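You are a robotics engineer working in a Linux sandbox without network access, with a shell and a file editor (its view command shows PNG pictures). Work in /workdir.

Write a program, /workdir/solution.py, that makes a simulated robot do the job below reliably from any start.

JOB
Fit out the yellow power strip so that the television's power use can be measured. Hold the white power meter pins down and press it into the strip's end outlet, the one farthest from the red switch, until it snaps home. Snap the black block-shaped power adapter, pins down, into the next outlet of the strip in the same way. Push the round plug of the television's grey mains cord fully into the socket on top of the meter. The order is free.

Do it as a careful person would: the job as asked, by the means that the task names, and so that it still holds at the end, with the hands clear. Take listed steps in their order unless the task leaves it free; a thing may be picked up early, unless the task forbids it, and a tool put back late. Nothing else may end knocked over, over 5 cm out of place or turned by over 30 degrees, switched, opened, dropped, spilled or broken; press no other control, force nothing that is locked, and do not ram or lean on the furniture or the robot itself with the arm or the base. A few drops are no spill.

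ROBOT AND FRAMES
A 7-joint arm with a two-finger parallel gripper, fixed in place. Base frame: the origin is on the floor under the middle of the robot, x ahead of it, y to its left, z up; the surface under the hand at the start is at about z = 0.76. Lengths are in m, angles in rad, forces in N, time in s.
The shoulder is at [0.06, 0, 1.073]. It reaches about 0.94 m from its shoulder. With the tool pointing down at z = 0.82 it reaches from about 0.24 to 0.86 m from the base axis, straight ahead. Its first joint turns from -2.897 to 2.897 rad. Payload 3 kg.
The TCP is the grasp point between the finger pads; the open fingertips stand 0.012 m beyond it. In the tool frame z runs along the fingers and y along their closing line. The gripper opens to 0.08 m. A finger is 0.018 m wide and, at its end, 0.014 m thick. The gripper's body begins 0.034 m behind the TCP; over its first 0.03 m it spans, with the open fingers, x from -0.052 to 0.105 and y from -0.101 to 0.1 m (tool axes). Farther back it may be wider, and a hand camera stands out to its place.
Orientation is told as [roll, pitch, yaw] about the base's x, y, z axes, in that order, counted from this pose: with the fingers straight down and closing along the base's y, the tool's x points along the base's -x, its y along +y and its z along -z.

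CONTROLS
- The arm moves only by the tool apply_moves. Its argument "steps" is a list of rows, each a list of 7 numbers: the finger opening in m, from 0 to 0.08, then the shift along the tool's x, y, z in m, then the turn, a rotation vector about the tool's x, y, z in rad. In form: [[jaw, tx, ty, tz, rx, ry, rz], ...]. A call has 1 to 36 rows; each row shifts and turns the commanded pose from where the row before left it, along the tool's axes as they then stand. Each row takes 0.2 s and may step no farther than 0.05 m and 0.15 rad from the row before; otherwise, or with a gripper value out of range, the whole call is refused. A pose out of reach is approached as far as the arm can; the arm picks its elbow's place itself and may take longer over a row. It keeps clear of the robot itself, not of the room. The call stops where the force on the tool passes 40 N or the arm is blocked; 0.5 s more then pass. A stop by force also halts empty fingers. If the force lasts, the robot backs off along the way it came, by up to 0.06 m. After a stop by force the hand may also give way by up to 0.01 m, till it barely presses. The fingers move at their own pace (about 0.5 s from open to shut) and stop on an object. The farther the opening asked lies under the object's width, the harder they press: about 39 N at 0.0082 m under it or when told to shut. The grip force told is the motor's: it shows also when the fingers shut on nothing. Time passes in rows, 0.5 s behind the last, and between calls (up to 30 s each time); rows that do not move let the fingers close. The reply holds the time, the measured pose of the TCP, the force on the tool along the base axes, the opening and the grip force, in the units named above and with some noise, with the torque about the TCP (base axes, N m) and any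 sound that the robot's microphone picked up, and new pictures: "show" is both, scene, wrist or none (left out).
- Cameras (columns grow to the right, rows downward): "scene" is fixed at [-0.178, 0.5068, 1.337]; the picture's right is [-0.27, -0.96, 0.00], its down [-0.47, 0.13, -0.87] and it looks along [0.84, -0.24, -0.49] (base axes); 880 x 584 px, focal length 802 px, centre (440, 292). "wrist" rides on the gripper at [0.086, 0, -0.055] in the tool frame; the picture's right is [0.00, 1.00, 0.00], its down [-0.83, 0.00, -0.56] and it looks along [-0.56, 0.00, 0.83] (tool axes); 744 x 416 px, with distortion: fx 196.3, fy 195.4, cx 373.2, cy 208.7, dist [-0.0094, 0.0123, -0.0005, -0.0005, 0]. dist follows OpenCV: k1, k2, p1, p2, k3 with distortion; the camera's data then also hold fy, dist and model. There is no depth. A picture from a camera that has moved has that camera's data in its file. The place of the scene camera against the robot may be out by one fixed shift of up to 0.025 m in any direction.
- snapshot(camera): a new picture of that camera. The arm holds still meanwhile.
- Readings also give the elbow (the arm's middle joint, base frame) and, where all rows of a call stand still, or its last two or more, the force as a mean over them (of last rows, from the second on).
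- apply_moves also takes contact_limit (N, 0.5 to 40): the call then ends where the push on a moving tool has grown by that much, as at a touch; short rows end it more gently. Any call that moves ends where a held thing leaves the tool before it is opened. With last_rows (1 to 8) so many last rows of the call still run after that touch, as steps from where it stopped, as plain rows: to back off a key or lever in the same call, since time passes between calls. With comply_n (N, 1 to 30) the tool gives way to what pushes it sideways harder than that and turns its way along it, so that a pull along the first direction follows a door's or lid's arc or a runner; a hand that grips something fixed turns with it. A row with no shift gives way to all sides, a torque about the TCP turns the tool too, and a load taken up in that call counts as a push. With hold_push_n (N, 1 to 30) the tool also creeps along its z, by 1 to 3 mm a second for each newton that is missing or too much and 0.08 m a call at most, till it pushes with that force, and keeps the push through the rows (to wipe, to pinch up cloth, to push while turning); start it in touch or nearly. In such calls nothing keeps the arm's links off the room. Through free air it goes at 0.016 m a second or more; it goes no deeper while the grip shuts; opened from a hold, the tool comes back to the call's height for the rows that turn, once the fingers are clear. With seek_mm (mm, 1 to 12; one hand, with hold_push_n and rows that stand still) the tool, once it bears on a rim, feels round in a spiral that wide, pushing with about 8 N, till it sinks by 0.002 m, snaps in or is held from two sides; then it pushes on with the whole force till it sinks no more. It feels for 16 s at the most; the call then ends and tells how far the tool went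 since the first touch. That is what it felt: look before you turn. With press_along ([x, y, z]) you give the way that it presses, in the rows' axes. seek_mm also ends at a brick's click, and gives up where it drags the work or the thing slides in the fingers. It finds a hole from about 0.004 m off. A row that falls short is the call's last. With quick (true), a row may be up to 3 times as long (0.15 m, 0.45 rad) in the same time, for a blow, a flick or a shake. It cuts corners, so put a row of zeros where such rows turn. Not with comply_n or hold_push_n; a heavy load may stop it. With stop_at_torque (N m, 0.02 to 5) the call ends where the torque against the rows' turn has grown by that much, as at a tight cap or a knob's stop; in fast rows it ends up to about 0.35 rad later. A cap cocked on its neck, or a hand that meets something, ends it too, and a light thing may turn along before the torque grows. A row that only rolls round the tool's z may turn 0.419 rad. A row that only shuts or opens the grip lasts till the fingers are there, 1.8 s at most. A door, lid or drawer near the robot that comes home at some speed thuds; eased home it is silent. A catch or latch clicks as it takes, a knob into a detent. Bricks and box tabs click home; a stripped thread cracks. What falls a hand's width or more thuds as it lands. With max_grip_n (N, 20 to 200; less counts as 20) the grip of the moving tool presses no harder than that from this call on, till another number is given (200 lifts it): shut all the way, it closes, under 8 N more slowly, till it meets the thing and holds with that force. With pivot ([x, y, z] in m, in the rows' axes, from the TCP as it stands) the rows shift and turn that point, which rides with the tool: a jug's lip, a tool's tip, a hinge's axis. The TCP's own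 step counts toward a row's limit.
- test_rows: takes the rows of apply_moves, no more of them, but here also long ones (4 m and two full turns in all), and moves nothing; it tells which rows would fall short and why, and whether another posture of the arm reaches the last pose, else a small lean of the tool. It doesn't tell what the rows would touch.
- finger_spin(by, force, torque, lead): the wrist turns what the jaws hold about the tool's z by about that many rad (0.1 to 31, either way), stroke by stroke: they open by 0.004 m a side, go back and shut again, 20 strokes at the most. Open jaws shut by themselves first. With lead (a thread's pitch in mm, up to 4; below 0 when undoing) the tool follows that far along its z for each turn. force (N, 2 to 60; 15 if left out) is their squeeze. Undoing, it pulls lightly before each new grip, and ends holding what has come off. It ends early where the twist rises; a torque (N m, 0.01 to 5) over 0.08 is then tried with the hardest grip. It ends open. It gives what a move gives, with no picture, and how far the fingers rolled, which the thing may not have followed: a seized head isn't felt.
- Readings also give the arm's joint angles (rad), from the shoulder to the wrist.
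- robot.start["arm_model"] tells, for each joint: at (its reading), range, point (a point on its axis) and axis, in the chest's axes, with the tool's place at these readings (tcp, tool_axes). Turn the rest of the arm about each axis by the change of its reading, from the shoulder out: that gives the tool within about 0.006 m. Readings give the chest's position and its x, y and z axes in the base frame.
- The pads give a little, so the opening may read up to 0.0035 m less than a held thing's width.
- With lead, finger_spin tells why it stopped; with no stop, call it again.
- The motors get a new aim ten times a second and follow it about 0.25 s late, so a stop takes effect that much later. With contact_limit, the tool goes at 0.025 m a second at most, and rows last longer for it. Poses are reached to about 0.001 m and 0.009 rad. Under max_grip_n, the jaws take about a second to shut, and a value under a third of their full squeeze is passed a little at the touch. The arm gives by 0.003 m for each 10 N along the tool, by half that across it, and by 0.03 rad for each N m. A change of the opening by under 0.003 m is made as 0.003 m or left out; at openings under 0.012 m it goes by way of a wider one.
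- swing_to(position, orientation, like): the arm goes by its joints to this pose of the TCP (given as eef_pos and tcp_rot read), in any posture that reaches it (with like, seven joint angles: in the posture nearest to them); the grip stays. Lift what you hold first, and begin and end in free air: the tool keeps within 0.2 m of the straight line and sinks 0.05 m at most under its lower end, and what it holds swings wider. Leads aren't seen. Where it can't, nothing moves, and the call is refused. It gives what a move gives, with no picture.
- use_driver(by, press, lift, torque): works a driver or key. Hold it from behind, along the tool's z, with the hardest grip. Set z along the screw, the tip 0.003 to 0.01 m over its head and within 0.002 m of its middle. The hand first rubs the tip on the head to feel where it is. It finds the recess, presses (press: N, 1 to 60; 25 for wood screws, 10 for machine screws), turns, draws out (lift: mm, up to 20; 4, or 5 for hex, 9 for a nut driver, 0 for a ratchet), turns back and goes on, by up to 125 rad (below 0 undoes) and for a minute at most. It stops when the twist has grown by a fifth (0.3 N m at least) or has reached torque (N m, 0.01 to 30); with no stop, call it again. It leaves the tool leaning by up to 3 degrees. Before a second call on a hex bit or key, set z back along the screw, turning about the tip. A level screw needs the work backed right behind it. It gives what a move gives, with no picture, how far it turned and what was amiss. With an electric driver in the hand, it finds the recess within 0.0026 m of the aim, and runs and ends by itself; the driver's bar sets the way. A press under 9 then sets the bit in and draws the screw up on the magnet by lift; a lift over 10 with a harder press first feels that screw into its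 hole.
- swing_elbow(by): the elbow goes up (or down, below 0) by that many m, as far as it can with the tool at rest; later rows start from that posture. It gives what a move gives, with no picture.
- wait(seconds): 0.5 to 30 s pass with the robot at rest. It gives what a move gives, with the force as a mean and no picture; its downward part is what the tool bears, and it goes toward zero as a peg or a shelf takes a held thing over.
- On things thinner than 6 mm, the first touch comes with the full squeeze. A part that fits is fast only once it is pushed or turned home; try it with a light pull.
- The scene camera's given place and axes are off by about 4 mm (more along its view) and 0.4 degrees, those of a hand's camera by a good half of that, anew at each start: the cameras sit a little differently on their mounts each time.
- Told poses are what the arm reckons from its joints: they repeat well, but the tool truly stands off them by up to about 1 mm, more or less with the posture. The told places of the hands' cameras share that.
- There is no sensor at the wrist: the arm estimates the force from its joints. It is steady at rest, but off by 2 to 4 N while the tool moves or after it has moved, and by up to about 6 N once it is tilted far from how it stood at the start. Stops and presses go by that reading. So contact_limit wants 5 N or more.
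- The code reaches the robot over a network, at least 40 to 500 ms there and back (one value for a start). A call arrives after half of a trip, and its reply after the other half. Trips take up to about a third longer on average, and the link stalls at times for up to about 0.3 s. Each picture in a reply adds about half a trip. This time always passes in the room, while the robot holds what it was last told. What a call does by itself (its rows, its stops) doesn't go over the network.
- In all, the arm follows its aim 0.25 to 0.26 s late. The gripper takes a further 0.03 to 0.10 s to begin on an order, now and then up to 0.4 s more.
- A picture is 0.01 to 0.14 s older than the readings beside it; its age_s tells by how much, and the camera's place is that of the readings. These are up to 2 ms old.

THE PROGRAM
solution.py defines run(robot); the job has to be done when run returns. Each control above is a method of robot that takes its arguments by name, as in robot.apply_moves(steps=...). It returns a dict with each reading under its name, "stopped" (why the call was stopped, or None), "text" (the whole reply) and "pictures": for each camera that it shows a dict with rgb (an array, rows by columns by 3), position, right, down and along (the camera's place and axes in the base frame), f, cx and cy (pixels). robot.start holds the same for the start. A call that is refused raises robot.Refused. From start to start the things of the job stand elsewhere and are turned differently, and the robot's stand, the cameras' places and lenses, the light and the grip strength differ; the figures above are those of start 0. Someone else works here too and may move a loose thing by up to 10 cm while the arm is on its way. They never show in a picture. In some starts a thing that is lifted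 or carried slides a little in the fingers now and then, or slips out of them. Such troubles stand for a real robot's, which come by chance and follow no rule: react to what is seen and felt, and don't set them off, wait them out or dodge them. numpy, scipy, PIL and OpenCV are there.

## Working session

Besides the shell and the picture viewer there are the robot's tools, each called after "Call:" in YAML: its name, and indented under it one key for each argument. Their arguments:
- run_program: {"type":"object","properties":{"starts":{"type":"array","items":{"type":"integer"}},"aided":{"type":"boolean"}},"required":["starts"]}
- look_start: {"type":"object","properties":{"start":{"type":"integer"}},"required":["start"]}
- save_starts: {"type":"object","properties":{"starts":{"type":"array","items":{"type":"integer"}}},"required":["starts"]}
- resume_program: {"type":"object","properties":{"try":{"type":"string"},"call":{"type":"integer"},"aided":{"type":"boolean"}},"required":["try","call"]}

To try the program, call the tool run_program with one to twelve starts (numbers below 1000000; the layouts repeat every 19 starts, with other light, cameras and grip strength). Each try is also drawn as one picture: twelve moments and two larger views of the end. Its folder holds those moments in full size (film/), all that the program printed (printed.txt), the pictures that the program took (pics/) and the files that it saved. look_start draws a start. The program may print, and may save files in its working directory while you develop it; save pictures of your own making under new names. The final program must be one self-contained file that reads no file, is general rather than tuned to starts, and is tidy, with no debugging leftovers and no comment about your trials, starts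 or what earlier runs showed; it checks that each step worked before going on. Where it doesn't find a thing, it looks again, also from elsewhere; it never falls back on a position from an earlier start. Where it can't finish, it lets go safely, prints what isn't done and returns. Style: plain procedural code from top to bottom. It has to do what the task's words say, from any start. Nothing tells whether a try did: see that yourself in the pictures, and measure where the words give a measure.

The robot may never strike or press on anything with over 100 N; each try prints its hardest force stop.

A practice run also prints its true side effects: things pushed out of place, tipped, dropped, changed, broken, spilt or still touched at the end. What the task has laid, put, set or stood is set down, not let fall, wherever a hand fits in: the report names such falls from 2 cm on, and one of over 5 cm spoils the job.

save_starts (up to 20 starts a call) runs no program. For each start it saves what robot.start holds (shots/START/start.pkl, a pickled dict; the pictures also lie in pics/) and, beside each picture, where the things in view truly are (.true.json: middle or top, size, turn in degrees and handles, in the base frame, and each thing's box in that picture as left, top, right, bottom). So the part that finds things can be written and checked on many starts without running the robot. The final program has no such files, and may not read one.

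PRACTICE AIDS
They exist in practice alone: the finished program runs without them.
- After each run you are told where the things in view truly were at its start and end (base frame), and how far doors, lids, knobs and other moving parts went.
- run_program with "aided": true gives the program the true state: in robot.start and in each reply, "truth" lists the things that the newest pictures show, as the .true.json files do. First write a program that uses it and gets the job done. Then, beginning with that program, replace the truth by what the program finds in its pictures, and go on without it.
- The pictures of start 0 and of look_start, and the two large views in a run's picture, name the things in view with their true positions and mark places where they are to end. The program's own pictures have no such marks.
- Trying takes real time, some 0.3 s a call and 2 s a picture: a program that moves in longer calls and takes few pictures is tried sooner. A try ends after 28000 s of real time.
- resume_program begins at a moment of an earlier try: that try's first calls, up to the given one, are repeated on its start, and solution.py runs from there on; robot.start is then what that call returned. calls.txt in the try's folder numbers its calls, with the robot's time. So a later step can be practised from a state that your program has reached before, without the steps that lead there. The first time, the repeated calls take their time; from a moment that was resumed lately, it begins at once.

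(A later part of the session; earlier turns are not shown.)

Call:
run_program:
  starts: [3052,3053,3054,3055,3056,3057,3058,3059,3060,3063,3065,3066]
  aided: true

```text
start 3052: the program ran to its end; ended at 597 s after 306 calls; force stops 0; side effects: none; picture: runs/063_start3052/film.png
truly, at the start (base frame, m): second board outlet middle [0.493, 0.57, 0.794], turned -33.0 degrees; right board outlet middle [0.6, 0.5, 0.794], turned -33.0 degrees; television plug middle [0.507, 0.196, 0.793], turned 96.0 degrees; meter outlet middle [0.427, 0.337, 0.82], turned -52.0 degrees; power adapter middle [0.379, 0.506, 0.791], turned -45.0 degrees; meter mode key middle [0.402, 0.4, 0.804], slid to -0.0 (shut 0.0, open 0.001); power board switch middle [0.347, 0.664, 0.796], turned to 12.0 degrees (shut -12.0, open 12.0); meter reset key middle [0.416, 0.382, 0.81], slid to -0.0 (shut 0.0, open 0.001); power meter middle [0.409, 0.359, 0.782], turned -52.0 degrees; power board middle [0.478, 0.579, 0.777], turned -33.0 degrees; dust brush middle [-0.036, 0.742, 0.778], turned -31.0 degrees
truly, at the end (base frame, m): television plug middle [0.603, 0.5, 0.857], turned -34.0 degrees; meter outlet middle [0.603, 0.499, 0.838], turned -34.0 degrees; meter reset key middle [0.578, 0.539, 0.84], slid to -0.0 (shut 0.0, open 0.001); meter mode key middle [0.558, 0.553, 0.84], slid to -0.0 (shut 0.0, open 0.001); power meter middle [0.573, 0.52, 0.809], turned -34.0 degrees; power adapter middle [0.491, 0.567, 0.811], turned -33.0 degrees; gamepad plug middle [0.756, 0.521, 0.791], turned -91.0 degrees; power board middle [0.479, 0.58, 0.777], turned -33.0 degrees; console power switch middle [0.862, 0.435, 0.832], slid to 0.012 (shut 0.0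, open 0.012); gamepad cord middle [0.772, 0.595, 0.767]; console reset button middle [0.862, 0.403, 0.831], slid to -0.0 (shut 0.0, open 0.003); game cartridge middle [0.901, 0.474, 0.828], turned -91.0 degrees; sixteen-bit game console middle [0.891, 0.474, 0.794], turned -91.0 degrees; phono plug middle [0.718, 0.736, 0.765], turned -37.0 degrees; adapter cord middle [0.783, 0.701, 0.771]; power board switch middle [0.347, 0.664, 0.796], turned to 12.0 degrees (shut -12.0, open 12.0)
truly, parts that move: meter mode key slides from 0 (shut) to 1 (open) mm: -0 at the start, -0 to -0 on the way, -0 at the end; power board switch turns from -12 (shut) to 12 (open) degrees: 12 at the start, 12 to 12 on the way, 12 at the end; meter reset key slides from 0 (shut) to 1 (open) mm: -0 at the start, -0 to -0 on the way, -0 at the end; universal remote mute key slides from 0 (shut) to 1 (open) mm: -0 at the start, -0 to -0 on the way, -0 at the end; console power switch slides from 0 (shut) to 12 (open) mm: 12 at the start, 12 to 12 on the way, 12 at the end; console reset button slides from 0 (shut) to 3 (open) mm: -0 at the start, -0 to -0 on the way, -0 at the end; television remote power key slides from 0 (shut) to 1 (open) mm: -0 at the start, -0 to -0 on the way, -0 at the end; television remote source key slides from 0 (shut) to 1 (open) mm: -0 at the start, -0 to -0 on the way, -0 at the end

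start 3053: the program ran to its end; ended at 623 s after 348 calls; force stops 0; side effects: none; picture: runs/063_start3053/film.png
truly, at the start (base frame, m): second board outlet middle [0.493, 0.57, 0.794], turned -33.0 degrees; right board outlet middle [0.6, 0.5, 0.794], turned -33.0 degrees; television plug middle [0.533, 0.294, 0.786], turned 165.0 degrees; meter outlet middle [0.427, 0.336, 0.82], turned -52.0 degrees; meter reset key middle [0.416, 0.381, 0.81], slid to -0.0 (shut 0.0, open 0.001); meter mode key middle [0.402, 0.4, 0.804], slid to -0.0 (shut 0.0, open 0.001); power adapter middle [0.379, 0.506, 0.791], turned -45.0 degrees; power meter middle [0.409, 0.359, 0.782], turned -52.0 degrees; power board middle [0.479, 0.579, 0.777], turned -33.0 degrees; power board switch middle [0.348, 0.664, 0.796], turned to 12.0 degrees (shut -12.0, open 12.0)
truly, at the end (base frame, m): television plug middle [0.603, 0.499, 0.857], turned -33.0 degrees; meter outlet middle [0.602, 0.498, 0.838], turned -33.0 degrees; meter reset key middle [0.577, 0.538, 0.84], slid to -0.0 (shut 0.0, open 0.001); meter mode key middle [0.556, 0.551, 0.84], slid to -0.0 (shut 0.0, open 0.001); power meter middle [0.571, 0.518, 0.809], turned -33.0 degrees; power adapter middle [0.491, 0.567, 0.811], turned -33.0 degrees; gamepad plug middle [0.756, 0.521, 0.791], turned -91.0 degrees; power board middle [0.478, 0.579, 0.777], turned -33.0 degrees; console power switch middle [0.862, 0.434, 0.832], slid to 0.012 (shut 0.0, open 0.012); gamepad cord middle [0.772, 0.595, 0.767]; game cartridge middle [0.901, 0.474, 0.828], turned -91.0 degrees; phono plug middle [0.704, 0.714, 0.766], turned -37.0 degrees; adapter cord middle [0.773, 0.696, 0.77]; sixteen-bit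 game console middle [0.891, 0.474, 0.794], turned -91.0 degrees; power board switch middle [0.347, 0.664, 0.796], turned to 12.0 degrees (shut -12.0, open 12.0); phono plug middle [0.732, 0.75, 0.765], turned -26.0 degrees
truly, parts that move: meter reset key slides from 0 (shut) to 1 (open) mm: -0 at the start, -0 to -0 on the way, -0 at the end; meter mode key slides from 0 (shut) to 1 (open) mm: -0 at the start, -0 to -0 on the way, -0 at the end; power board switch turns from -12 (shut) to 12 (open) degrees: 12 at the start, 12 to 12 on the way, 12 at the end; console power switch slides from 0 (shut) to 12 (open) mm: 12 at the start, 12 to 12 on the way, 12 at the end; console reset button slides from 0 (shut) to 3 (open) mm: -0 at the start, -0 to -0 on the way, -0 at the end; universal remote mute key slides from 0 (shut) to 1 (open) mm: -0 at the start, -0 to -0 on the way, -0 at the end

start 3054: the program ran to its end; ended at 621 s after 313 calls; force stops 0; side effects: none; picture: runs/063_start3054/film.png
truly, at the start (base frame, m): second board outlet middle [0.528, 0.605, 0.794], turned -33.0 degrees; right board outlet middle [0.636, 0.536, 0.794], turned -33.0 degrees; television plug middle [0.675, 0.225, 0.793], turned 122.0 degrees; meter outlet middle [0.462, 0.372, 0.82], turned -52.0 degrees
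truly, at the end (base frame, m): television plug middle [0.64, 0.532, 0.858], turned -34.0 degrees; meter outlet middle [0.639, 0.531, 0.838], turned -34.0 degrees; meter reset key middle [0.614, 0.571, 0.84], slid to -0.0 (shut 0.0, open 0.001); meter mode key middle [0.594, 0.584, 0.84], slid to -0.0 (shut 0.0, open 0.001); power meter middle [0.609, 0.551, 0.809], turned -34.0 degrees; power adapter middle [0.528, 0.6, 0.811], turned -33.0 degrees; power board middle [0.516, 0.612, 0.777], turned -33.0 degrees; gamepad plug middle [0.791, 0.556, 0.791], turned -91.0 degrees; console power switch middle [0.898, 0.47, 0.832], slid to 0.012 (shut 0.0, open 0.012); gamepad cord middle [0.808, 0.63, 0.767]; console reset button middle [0.897, 0.438, 0.831], slid to -0.0 (shut 0.0, open 0.003); game cartridge middle [0.936, 0.509, 0.828], turned -91.0 degrees; sixteen-bit game console middle [0.926, 0.509, 0.794], turned -91.0 degrees; phono plug middle [0.754, 0.771, 0.765], turned -37.0 degrees; adapter cord middle [0.82, 0.74, 0.771]; phono plug middle [0.767, 0.785, 0.765], turned -27.0 degrees
truly, parts that move: meter reset key slides from 0 (shut) to 1 (open) mm: -0 at the start, -0 to -0 on the way, -0 at the end; meter mode key slides from 0 (shut) to 1 (open) mm: -0 at the start, -0 to -0 on the way, -0 at the end; console reset button slides from 0 (shut) to 3 (open) mm: -0 at the start, -0 to -0 on the way, -0 at the end; power board switch turns from -12 (shut) to 12 (open) degrees: 12 at the start, 12 to 12 on the way, 12 at the end; console power switch slides from 0 (shut) to 12 (open) mm: 12 at the start, 12 to 12 on the way, 12 at the end; universal remote mute key slides from 0 (shut) to 1 (open) mm: -0 at the start, -0 to -0 on the way, -0 at the end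; television remote power key slides from 0 (shut) to 1 (open) mm: -0 at the start, -0 to -0 on the way, -0 at the end; television remote two key slides from 0 (shut) to 1 (open) mm: -0 at the start, -0 to -0 on the way, -0 at the end

start 3055: the program ran to its end; ended at 568 s after 299 calls; force stops 0; side effects: none; picture: runs/063_start3055/film.png
truly, at the start (base frame, m): second board outlet middle [0.493, 0.499, 0.794], turned -33.0 degrees; right board outlet middle [0.6, 0.43, 0.794], turned -33.0 degrees; television plug middle [0.456, 0.128, 0.793], turned 58.0 degrees; meter outlet middle [0.427, 0.266, 0.82], turned -52.0 degrees; meter reset key middle [0.416, 0.311, 0.81], slid to -0.0 (shut 0.0, open 0.001); meter mode key middle [0.402, 0.329, 0.804], slid to -0.0 (shut 0.0, open 0.001); power meter middle [0.409, 0.288, 0.782], turned -52.0 degrees; power adapter middle [0.379, 0.436, 0.791], turned -45.0 degrees; power board middle [0.479, 0.509, 0.777], turned -33.0 degrees; light pen plug middle [0.732, 0.097, 0.767], turned 45.0 degrees; gamepad plug middle [0.756, 0.451, 0.791], turned -91.0 degrees; console reset button middle [0.862, 0.332, 0.831], slid to -0.0 (shut 0.0, open 0.003); power board switch middle [0.347, 0.593, 0.796], turned to 12.0 degrees (shut -12.0, open 12.0); console power switch middle [0.862, 0.364, 0.832], slid to 0.012 (shut 0.0, open 0.012)
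truly, at the end (base frame, m): television plug middle [0.603, 0.428, 0.857], turned -34.0 degrees; meter outlet middle [0.603, 0.427, 0.838], turned -34.0 degrees; meter reset key middle [0.578, 0.468, 0.84], slid to -0.0 (shut 0.0, open 0.001); meter mode key middle [0.558, 0.481, 0.84], slid to -0.0 (shut 0.0, open 0.001); power meter middle [0.573, 0.448, 0.809], turned -34.0 degrees; power adapter middle [0.491, 0.496, 0.811], turned -33.0 degrees; gamepad plug middle [0.756, 0.451, 0.791], turned -91.0 degrees; power board middle [0.479, 0.508, 0.777], turned -33.0 degrees; console power switch middle [0.862, 0.364, 0.832], slid to 0.012 (shut 0.0, open 0.012); gamepad cord middle [0.772, 0.524, 0.767]; console reset button middle [0.862, 0.332, 0.831], slid to -0.0 (shut 0.0, open 0.003); game cartridge middle [0.901, 0.403, 0.828], turned -91.0 degrees; sixteen-bit game console middle [0.891, 0.403, 0.794], turned -91.0 degrees; phono plug middle [0.718, 0.665, 0.765], turned -37.0 degrees; adapter cord middle [0.784, 0.631, 0.771]; phono plug middle [0.731, 0.679, 0.765], turned -27.0 degrees
truly, parts that move: meter reset key slides from 0 (shut) to 1 (open) mm: -0 at the start, -0 to -0 on the way, -0 at the end; meter mode key slides from 0 (shut) to 1 (open) mm: -0 at the start, -0 to -0 on the way, -0 at the end; console reset button slides from 0 (shut) to 3 (open) mm: -0 at the start, -0 to -0 on the way, -0 at the end; power board switch turns from -12 (shut) to 12 (open) degrees: 12 at the start, 12 to 12 on the way, 12 at the end; console power switch slides from 0 (shut) to 12 (open) mm: 12 at the start, 12 to 12 on the way, 12 at the end; universal remote mute key slides from 0 (shut) to 1 (open) mm: -0 at the start, -0 to -0 on the way, -0 at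 the end; universal remote louder key slides from 0 (shut) to 1 (open) mm: -0 at the start, -0 to -0 on the way, -0 at the end; television remote power key slides from 0 (shut) to 1 (open) mm: -0 at the start, -0 to -0 on the way, -0 at the end

start 3056: the program ran to its end; ended at 715 s after 378 calls; force stops 0; side effects: none; picture: runs/063_start3056/film.png
truly, at the start (base frame, m): second board outlet middle [0.493, 0.499, 0.794], turned -33.0 degrees; right board outlet middle [0.6, 0.429, 0.794], turned -33.0 degrees; television plug middle [0.508, 0.326, 0.793], turned -162.0 degrees; meter outlet middle [0.436, 0.272, 0.82], turned -49.0 degrees
truly, at the end (base frame, m): television plug middle [0.603, 0.428, 0.857], turned -33.0 degrees; meter outlet middle [0.603, 0.427, 0.838], turned -33.0 degrees; meter reset key middle [0.577, 0.466, 0.84], slid to -0.0 (shut 0.0, open 0.001); meter mode key middle [0.557, 0.479, 0.84], slid to -0.0 (shut 0.0, open 0.001); power meter middle [0.572, 0.446, 0.809], turned -33.0 degrees; power adapter middle [0.491, 0.495, 0.811], turned -33.0 degrees; gamepad plug middle [0.756, 0.45, 0.791], turned -91.0 degrees; power board middle [0.479, 0.507, 0.777], turned -33.0 degrees; console power switch middle [0.862, 0.364, 0.832], slid to 0.012 (shut 0.0, open 0.012); gamepad cord middle [0.772, 0.524, 0.767]; console reset button middle [0.862, 0.332, 0.831], slid to -0.0 (shut 0.0, open 0.003); game cartridge middle [0.901, 0.403, 0.828], turned -91.0 degrees; sixteen-bit game console middle [0.891, 0.403, 0.794], turned -91.0 degrees; phono plug middle [0.718, 0.665, 0.765], turned -36.0 degrees; adapter cord middle [0.784, 0.629, 0.771]; power board switch middle [0.348, 0.592, 0.796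], turned to 12.0 degrees (shut -12.0, open 12.0)
truly, parts that move: power board switch turns from -12 (shut) to 12 (open) degrees: 12 at the start, 12 to 12 on the way, 12 at the end; meter mode key slides from 0 (shut) to 1 (open) mm: -0 at the start, -0 to -0 on the way, -0 at the end; meter reset key slides from 0 (shut) to 1 (open) mm: -0 at the start, -0 to -0 on the way, -0 at the end; console power switch slides from 0 (shut) to 12 (open) mm: 12 at the start, 12 to 12 on the way, 12 at the end; console reset button slides from 0 (shut) to 3 (open) mm: -0 at the start, -0 to -0 on the way, -0 at the end

start 3057: the program ran to its end; ended at 512 s after 271 calls; force stops 0; side effects: none; picture: runs/063_start3057/film.png
truly, at the start (base frame, m): second board outlet middle [0.493, 0.499, 0.794], turned -33.0 degrees; right board outlet middle [0.6, 0.43, 0.794], turned -33.0 degrees; television plug middle [0.508, 0.087, 0.789], turned -91.0 degrees; meter outlet middle [0.427, 0.266, 0.82], turned -52.0 degrees; power adapter middle [0.379, 0.436, 0.791], turned -45.0 degrees; meter mode key middle [0.402, 0.329, 0.804], slid to -0.0 (shut 0.0, open 0.001); meter reset key middle [0.416, 0.311, 0.81], slid to -0.0 (shut 0.0, open 0.001); power board switch middle [0.347, 0.593, 0.796], turned to 12.0 degrees (shut -12.0, open 12.0); power meter middle [0.409, 0.288, 0.782], turned -52.0 degrees; power board middle [0.479, 0.509, 0.777], turned -33.0 degrees; coiled av lead middle [0.444, 0.738, 0.806], turned -53.0 degrees
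truly, at the end (base frame, m): television plug middle [0.604, 0.427, 0.858], turned -33.0 degrees; meter outlet middle [0.603, 0.426, 0.838], turned -33.0 degrees; meter reset key middle [0.578, 0.466, 0.84], slid to -0.0 (shut 0.0, open 0.001); meter mode key middle [0.557, 0.479, 0.84], slid to -0.0 (shut 0.0, open 0.001); power meter middle [0.572, 0.446, 0.809], turned -33.0 degrees; power adapter middle [0.491, 0.495, 0.811], turned -33.0 degrees; gamepad plug middle [0.756, 0.451, 0.791], turned -91.0 degrees; power board middle [0.479, 0.507, 0.777], turned -33.0 degrees; console power switch middle [0.862, 0.364, 0.832], slid to 0.012 (shut 0.0, open 0.012); gamepad cord middle [0.772, 0.524, 0.767]; console reset button middle [0.862, 0.332, 0.831], slid to -0.0 (shut 0.0, open 0.003); game cartridge middle [0.901, 0.403, 0.828], turned -91.0 degrees; sixteen-bit game console middle [0.891, 0.403, 0.794], turned -91.0 degrees; phono plug middle [0.718, 0.665, 0.765], turned -37.0 degrees; adapter cord middle [0.784, 0.63, 0.771]; power board switch middle [0.348, 0.592, 0.796], turned to 12.0 degrees (shut -12.0, open 12.0)
truly, parts that move: meter mode key slides from 0 (shut) to 1 (open) mm: -0 at the start, -0 to -0 on the way, -0 at the end; meter reset key slides from 0 (shut) to 1 (open) mm: -0 at the start, -0 to -0 on the way, -0 at the end; power board switch turns from -12 (shut) to 12 (open) degrees: 12 at the start, 12 to 12 on the way, 12 at the end; console power switch slides from 0 (shut) to 12 (open) mm: 12 at the start, 12 to 12 on the way, 12 at the end; console reset button slides from 0 (shut) to 3 (open) mm: -0 at the start, -0 to -0 on the way, -0 at the end; television remote power key slides from 0 (shut) to 1 (open) mm: -0 at the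 start, -0 to -0 on the way, -0 at the end

start 3058: the program ran to its end; ended at 554 s after 315 calls; force stops 0; side effects: none; picture: runs/063_start3058/film.png
truly, at the start (base frame, m): second board outlet middle [0.493, 0.641, 0.794], turned -33.0 degrees; right board outlet middle [0.6, 0.571, 0.794], turned -33.0 degrees; television plug middle [0.548, 0.289, 0.793], turned 141.0 degrees; meter outlet middle [0.427, 0.407, 0.82], turned -52.0 degrees; power adapter middle [0.379, 0.577, 0.791], turned -45.0 degrees; meter mode key middle [0.402, 0.47, 0.804], slid to -0.0 (shut 0.0, open 0.001); meter reset key middle [0.416, 0.452, 0.81], slid to -0.0 (shut 0.0, open 0.001); power meter middle [0.409, 0.429, 0.782], turned -52.0 degrees; power board switch middle [0.348, 0.734, 0.796], turned to 12.0 degrees (shut -12.0, open 12.0)
truly, at the end (base frame, m): television plug middle [0.603, 0.568, 0.857], turned -33.0 degrees; meter outlet middle [0.603, 0.569, 0.838], turned -32.0 degrees; meter reset key middle [0.577, 0.608, 0.84], slid to -0.0 (shut 0.0, open 0.001); meter mode key middle [0.557, 0.621, 0.84], slid to -0.0 (shut 0.0, open 0.001); power meter middle [0.572, 0.588, 0.809], turned -32.0 degrees; power adapter middle [0.491, 0.638, 0.811], turned -33.0 degrees; power board middle [0.479, 0.65, 0.777], turned -33.0 degrees; gamepad plug middle [0.756, 0.592, 0.791], turned -91.0 degrees; console power switch middle [0.862, 0.505, 0.832], slid to 0.012 (shut 0.0, open 0.012); gamepad cord middle [0.772, 0.665, 0.767]; game cartridge middle [0.901, 0.544, 0.828], turned -91.0 degrees; power board switch middle [0.348, 0.734, 0.796], turned to 12.0 degrees (shut -12.0, open 12.0); sixteen-bit game console middle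 [0.891, 0.544, 0.794], turned -91.0 degrees; phono plug middle [0.718, 0.806, 0.765], turned -35.0 degrees; adapter cord middle [0.784, 0.77, 0.771]; phono plug middle [0.731, 0.821, 0.765], turned -27.0 degrees
truly, parts that move: meter mode key slides from 0 (shut) to 1 (open) mm: -0 at the start, -0 to -0 on the way, -0 at the end; meter reset key slides from 0 (shut) to 1 (open) mm: -0 at the start, -0 to -0 on the way, -0 at the end; power board switch turns from -12 (shut) to 12 (open) degrees: 12 at the start, 12 to 12 on the way, 12 at the end; console power switch slides from 0 (shut) to 12 (open) mm: 12 at the start, 12 to 12 on the way, 12 at the end; console reset button slides from 0 (shut) to 3 (open) mm: -0 at the start, -0 to -0 on the way, -0 at the end; television remote power key slides from 0 (shut) to 1 (open) mm: -0 at the start, -0 to -0 on the way, -0 at the end; television remote one key slides from 0 (shut) to 1 (open) mm: -0 at the start, -0 to -0 on the way, -0 at the end; television remote source key slides from 0 (shut) to 1 (open) mm: -0 at the start, -0 to -0 on the way, -0 at the end

start 3059: the program ran to its end; ended at 483 s after 277 calls; force stops 0; side effects: none; picture: runs/063_start3059/film.png
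truly, at the start (base frame, m): second board outlet middle [0.493, 0.57, 0.794], turned -33.0 degrees; right board outlet middle [0.6, 0.5, 0.794], turned -33.0 degrees; television plug middle [0.625, 0.359, 0.783], turned 152.0 degrees; meter outlet middle [0.427, 0.337, 0.82], turned -52.0 degrees; meter mode key middle [0.402, 0.4, 0.804], slid to -0.0 (shut 0.0, open 0.001); meter reset key middle [0.416, 0.382, 0.81], slid to -0.0 (shut 0.0, open 0.001); power adapter middle [0.379, 0.506, 0.791], turned -45.0 degrees; power meter middle [0.409, 0.359, 0.782], turned -52.0 degrees; power board switch middle [0.347, 0.664, 0.796], turned to 12.0 degrees (shut -12.0, open 12.0)
truly, at the end (base frame, m): television plug middle [0.603, 0.5, 0.857], turned -33.0 degrees; meter outlet middle [0.602, 0.499, 0.838], turned -33.0 degrees; meter reset key middle [0.577, 0.538, 0.84], slid to -0.0 (shut 0.0, open 0.001); meter mode key middle [0.556, 0.551, 0.84], slid to -0.0 (shut 0.0, open 0.001); power meter middle [0.571, 0.519, 0.809], turned -33.0 degrees; power adapter middle [0.49, 0.567, 0.811], turned -33.0 degrees; gamepad plug middle [0.756, 0.521, 0.791], turned -91.0 degrees; power board middle [0.478, 0.579, 0.777], turned -33.0 degrees; console power switch middle [0.862, 0.435, 0.832], slid to 0.012 (shut 0.0, open 0.012); gamepad cord middle [0.772, 0.595, 0.767]; game cartridge middle [0.901, 0.474, 0.828], turned -91.0 degrees; sixteen-bit game console middle [0.891, 0.474, 0.794], turned -91.0 degrees; phono plug middle [0.718, 0.736, 0.765], turned -35.0 degrees; adapter cord middle [0.783, 0.7, 0.771]; power board switch middle [0.347, 0.664, 0.796], turned to 12.0 degrees (shut -12.0, open 12.0); phono plug middle [0.731, 0.75, 0.765], turned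 -27.0 degrees
truly, parts that move: meter mode key slides from 0 (shut) to 1 (open) mm: -0 at the start, -0 to -0 on the way, -0 at the end; meter reset key slides from 0 (shut) to 1 (open) mm: -0 at the start, -0 to -0 on the way, -0 at the end; power board switch turns from -12 (shut) to 12 (open) degrees: 12 at the start, 12 to 12 on the way, 12 at the end; console power switch slides from 0 (shut) to 12 (open) mm: 12 at the start, 12 to 12 on the way, 12 at the end; console reset button slides from 0 (shut) to 3 (open) mm: -0 at the start, -0 to -0 on the way, -0 at the end

start 3060: the program ran to its end; ended at 510 s after 297 calls; force stops 0; side effects: none; picture: runs/063_start3060/film.png
truly, at the start (base frame, m): second board outlet middle [0.493, 0.57, 0.794], turned -33.0 degrees; right board outlet middle [0.6, 0.5, 0.794], turned -33.0 degrees; television plug middle [0.587, 0.216, 0.786], turned -72.0 degrees; meter outlet middle [0.427, 0.337, 0.82], turned -52.0 degrees; power adapter middle [0.379, 0.506, 0.791], turned -45.0 degrees; meter mode key middle [0.402, 0.4, 0.804], slid to -0.0 (shut 0.0, open 0.001); meter reset key middle [0.416, 0.382, 0.81], slid to -0.0 (shut 0.0, open 0.001); power meter middle [0.409, 0.359, 0.782], turned -52.0 degrees
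truly, at the end (base frame, m): television plug middle [0.598, 0.489, 0.857], turned -35.0 degrees; meter outlet middle [0.597, 0.488, 0.838], turned -35.0 degrees; meter reset key middle [0.573, 0.529, 0.84], slid to -0.0 (shut 0.0, open 0.001); meter mode key middle [0.554, 0.542, 0.84], slid to -0.0 (shut 0.0, open 0.001); power meter middle [0.568, 0.509, 0.809], turned -35.0 degrees; power adapter middle [0.488, 0.56, 0.811], turned -35.0 degrees; gamepad plug middle [0.756, 0.521, 0.791], turned -91.0 degrees; power board middle [0.476, 0.573, 0.777], turned -35.0 degrees; console power switch middle [0.862, 0.435, 0.832], slid to 0.012 (shut 0.0, open 0.012); gamepad cord middle [0.772, 0.595, 0.767]; console reset button middle [0.862, 0.403, 0.831], slid to -0.0 (shut 0.0, open 0.003); game cartridge middle [0.901, 0.474, 0.828], turned -91.0 degrees; sixteen-bit game console middle [0.891, 0.474, 0.794], turned -91.0 degrees; power board switch middle [0.348, 0.661, 0.796], turned to 12.0 degrees (shut -12.0, open 12.0); phono plug middle [0.718, 0.736, 0.765], turned -36.0 degrees; adapter cord middle [0.783, 0.699, 0.771]
truly, parts that move: meter mode key slides from 0 (shut) to 1 (open) mm: -0 at the start, -0 to -0 on the way, -0 at the end; meter reset key slides from 0 (shut) to 1 (open) mm: -0 at the start, -0 to -0 on the way, -0 at the end; power board switch turns from -12 (shut) to 12 (open) degrees: 12 at the start, 12 to 12 on the way, 12 at the end; console power switch slides from 0 (shut) to 12 (open) mm: 12 at the start, 12 to 12 on the way, 12 at the end; console reset button slides from 0 (shut) to 3 (open) mm: -0 at the start, -0 to -0 on the way, -0 at the end; television remote power key slides from 0 (shut) to 1 (open) mm: -0 at the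 start, -0 to -0 on the way, -0 at the end; television remote source key slides from 0 (shut) to 1 (open) mm: -0 at the start, -0 to -0 on the way, -0 at the end; television remote one key slides from 0 (shut) to 1 (open) mm: -0 at the start, -0 to -0 on the way, -0 at the end

start 3063: the program ran to its end; ended at 847 s after 435 calls; force stops 0; side effects: none; picture: runs/063_start3063/film.png
truly, at the start (base frame, m): second board outlet middle [0.564, 0.57, 0.794], turned -33.0 degrees; right board outlet middle [0.671, 0.5, 0.794], turned -33.0 degrees; television plug middle [0.636, 0.24, 0.784], turned -172.0 degrees; meter outlet middle [0.498, 0.336, 0.82], turned -52.0 degrees; meter mode key middle [0.473, 0.4, 0.804], slid to -0.0 (shut 0.0, open 0.001); meter reset key middle [0.487, 0.381, 0.81], slid to -0.0 (shut 0.0, open 0.001); power adapter middle [0.45, 0.506, 0.791], turned -45.0 degrees; power meter middle [0.48, 0.359, 0.782], turned -52.0 degrees; power board switch middle [0.418, 0.664, 0.796], turned to 12.0 degrees (shut -12.0, open 12.0); power board middle [0.549, 0.579, 0.777], turned -33.0 degrees
truly, at the end (base frame, m): television plug middle [0.673, 0.498, 0.857], turned -33.0 degrees; meter outlet middle [0.673, 0.498, 0.838], turned -33.0 degrees; meter reset key middle [0.648, 0.537, 0.84], slid to -0.0 (shut 0.0, open 0.001); meter mode key middle [0.627, 0.55, 0.84], slid to -0.0 (shut 0.0, open 0.001); power meter middle [0.643, 0.517, 0.809], turned -33.0 degrees; power adapter middle [0.562, 0.567, 0.811], turned -33.0 degrees; power board middle [0.549, 0.579, 0.777], turned -33.0 degrees; gamepad plug middle [0.826, 0.521, 0.791], turned -91.0 degrees; console power switch middle [0.933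, 0.434, 0.832], slid to 0.012 (shut 0.0, open 0.012); gamepad cord middle [0.843, 0.595, 0.767]; console reset button middle [0.932, 0.402, 0.831], slid to -0.0 (shut 0.0, open 0.003); game cartridge middle [0.972, 0.474, 0.828], turned -91.0 degrees; power board switch middle [0.418, 0.663, 0.796], turned to 12.0 degrees (shut -12.0, open 12.0); sixteen-bit game console middle [0.962, 0.474, 0.794], turned -91.0 degrees; phono plug middle [0.789, 0.735, 0.765], turned -36.0 degrees; adapter cord middle [0.854, 0.7, 0.771]
truly, parts that move: meter mode key slides from 0 (shut) to 1 (open) mm: -0 at the start, -0 to -0 on the way, -0 at the end; meter reset key slides from 0 (shut) to 1 (open) mm: -0 at the start, -0 to -0 on the way, -0 at the end; power board switch turns from -12 (shut) to 12 (open) degrees: 12 at the start, 12 to 12 on the way, 12 at the end; console power switch slides from 0 (shut) to 12 (open) mm: 12 at the start, 12 to 12 on the way, 12 at the end; console reset button slides from 0 (shut) to 3 (open) mm: -0 at the start, -0 to -0 on the way, -0 at the end; television remote power key slides from 0 (shut) to 1 (open) mm: -0 at the start, -0 to -0 on the way, -0 at the end; television remote source key slides from 0 (shut) to 1 (open) mm: -0 at the start, -0 to -0 on the way, -0 at the end; television remote two key slides from 0 (shut) to 1 (open) mm: -0 at the start, -0 to -0 on the way, -0 at the end

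start 3065: the program ran to its end; ended at 956 s after 544 calls; force stops 0; side effects: none; picture: runs/063_start3065/film.png
truly, at the start (base frame, m): second board outlet middle [0.458, 0.535, 0.794], turned -33.0 degrees; right board outlet middle [0.565, 0.465, 0.794], turned -33.0 degrees; television plug middle [0.54, 0.33, 0.783], turned 62.0 degrees; meter outlet middle [0.391, 0.301, 0.82], turned -52.0 degrees; meter reset key middle [0.381, 0.346, 0.81], slid to -0.0 (shut 0.0, open 0.001); meter mode key middle [0.366, 0.364, 0.804], slid to -0.0 (shut 0.0, open 0.001); power meter middle [0.374, 0.323, 0.782], turned -52.0 degrees; power adapter middle [0.344, 0.471, 0.791], turned -45.0 degrees; power board middle [0.443, 0.544, 0.777], turned -33.0 degrees; power board switch middle [0.312, 0.628, 0.796], turned to 12.0 degrees (shut -12.0, open 12.0)
truly, at the end (base frame, m): television plug middle [0.567, 0.465, 0.857], turned -33.0 degrees; meter outlet middle [0.566, 0.464, 0.838], turned -33.0 degrees; meter reset key middle [0.541, 0.504, 0.84], slid to -0.0 (shut 0.0, open 0.001); meter mode key middle [0.521, 0.517, 0.84], slid to -0.0 (shut 0.0, open 0.001); power meter middle [0.536, 0.484, 0.809], turned -33.0 degrees; power adapter middle [0.454, 0.532, 0.811], turned -33.0 degrees; gamepad plug middle [0.72, 0.486, 0.791], turned -91.0 degrees; power board middle [0.442, 0.545, 0.777], turned -33.0 degrees; console power switch middle [0.827, 0.399, 0.832], slid to 0.012 (shut 0.0, open 0.012); gamepad cord middle [0.737, 0.559, 0.767]; game cartridge middle [0.866, 0.438, 0.828], turned -91.0 degrees; phono plug middle [0.683, 0.7, 0.765], turned -37.0 degrees; sixteen-bit game console middle [0.856, 0.438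, 0.794], turned -91.0 degrees; adapter cord middle [0.748, 0.665, 0.771]; power board switch middle [0.311, 0.629, 0.796], turned to 12.0 degrees (shut -12.0, open 12.0); phono plug middle [0.696, 0.715, 0.765], turned -27.0 degrees
truly, parts that move: meter reset key slides from 0 (shut) to 1 (open) mm: -0 at the start, -0 to -0 on the way, -0 at the end; meter mode key slides from 0 (shut) to 1 (open) mm: -0 at the start, -0 to -0 on the way, -0 at the end; power board switch turns from -12 (shut) to 12 (open) degrees: 12 at the start, 12 to 12 on the way, 12 at the end; console power switch slides from 0 (shut) to 12 (open) mm: 12 at the start, 12 to 12 on the way, 12 at the end; console reset button slides from 0 (shut) to 3 (open) mm: -0 at the start, -0 to -0 on the way, -0 at the end

start 3066: the program ran to its end; ended at 560 s after 306 calls; force stops 0; side effects: none; picture: runs/063_start3066/film.png
truly, at the start (base frame, m): second board outlet middle [0.493, 0.57, 0.794], turned -33.0 degrees; right board outlet middle [0.6, 0.5, 0.794], turned -33.0 degrees; television plug middle [0.601, 0.347, 0.783], turned 63.0 degrees; meter outlet middle [0.427, 0.337, 0.82], turned -52.0 degrees; power meter middle [0.409, 0.359, 0.782], turned -52.0 degrees; meter reset key middle [0.416, 0.382, 0.81], slid to -0.0 (shut 0.0, open 0.001); meter mode key middle [0.402, 0.4, 0.804], slid to -0.0 (shut 0.0, open 0.001)
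truly, at the end (base frame, m): television plug middle [0.6, 0.501, 0.857], turned -33.0 degrees; meter outlet middle [0.599, 0.5, 0.838], turned -33.0 degrees; meter reset key middle [0.574, 0.539, 0.84], slid to -0.0 (shut 0.0, open 0.001); meter mode key middle [0.554, 0.552, 0.84], slid to -0.0 (shut 0.0, open 0.001); power meter middle [0.569, 0.519, 0.809], turned -33.0 degrees; power adapter middle [0.488, 0.568, 0.811], turned -33.0 degrees; gamepad plug middle [0.756, 0.521, 0.791], turned -91.0 degrees; power board middle [0.475, 0.58, 0.777], turned -33.0 degrees; console power switch middle [0.862, 0.435, 0.832], slid to 0.012 (shut 0.0, open 0.012); gamepad cord middle [0.772, 0.595, 0.767]; console reset button middle [0.862, 0.403, 0.831], slid to -0.0 (shut 0.0, open 0.003); game cartridge middle [0.901, 0.474, 0.828], turned -91.0 degrees; phono plug middle [0.718, 0.736, 0.765], turned -37.0 degrees; sixteen-bit game console middle [0.891, 0.474, 0.794], turned -91.0 degrees; adapter cord middle [0.784, 0.701, 0.771]; power board switch middle [0.344, 0.665, 0.796], turned to 12.0 degrees (shut -12.0, open 12.0)
truly, parts that move: meter reset key slides from 0 (shut) to 1 (open) mm: -0 at the start, -0 to -0 on the way, -0 at the end; meter mode key slides from 0 (shut) to 1 (open) mm: -0 at the start, -0 to -0 on the way, -0 at the end; console reset button slides from 0 (shut) to 3 (open) mm: -0 at the start, -0 to -0 on the way, -0 at the end; console power switch slides from 0 (shut) to 12 (open) mm: 12 at the start, 12 to 12 on the way, 12 at the end; television remote power key slides from 0 (shut) to 1 (open) mm: -0 at the start, -0 to -0 on the way, -0 at the end; television remote source key slides from 0 (shut) to 1 (open) mm: -0 at the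 start, -0 to -0 on the way, -0 at the end; power board switch turns from -12 (shut) to 12 (open) degrees: 12 at the start, 12 to 12 on the way, 12 at the end; universal remote mute key slides from 0 (shut) to 1 (open) mm: -0 at the start, -0 to -0 on the way, -0 at the end
```

```bash
cd /workdir && cat dev/final.sh && wc -l src/*.py && ls runs | tail -30
```

```text
#!/bin/bash
cd /workdir; cat src/*.py | grep -v '^ *print("[a-z]' > ${1:-solution.py}; python3 -c "exec(open('${1:-solution.py}').read())"
   18 src/a_head.py
   76 src/b_geom.py
   67 src/b_things.py
  166 src/c_arm.py
  215 src/d_see.py
  244 src/e_find.py
  492 src/f_grasp.py
  107 src/f_plug.py
  113 src/g_insert.py
  136 src/h_main.py
 1634 total
061_start3030
061_start3031
061_start3032
061_start3035
061_start3036
061_start3039
062_start3040
062_start3041
062_start3042
062_start3043
062_start3044
062_start3045
062_start3046
062_start3047
062_start3048
062_start3049
062_start3050
062_start3051
063_start3052
063_start3053
063_start3054
063_start3055
063_start3056
063_start3057
063_start3058
063_start3059
063_start3060
063_start3063
063_start3065
063_start3066
```

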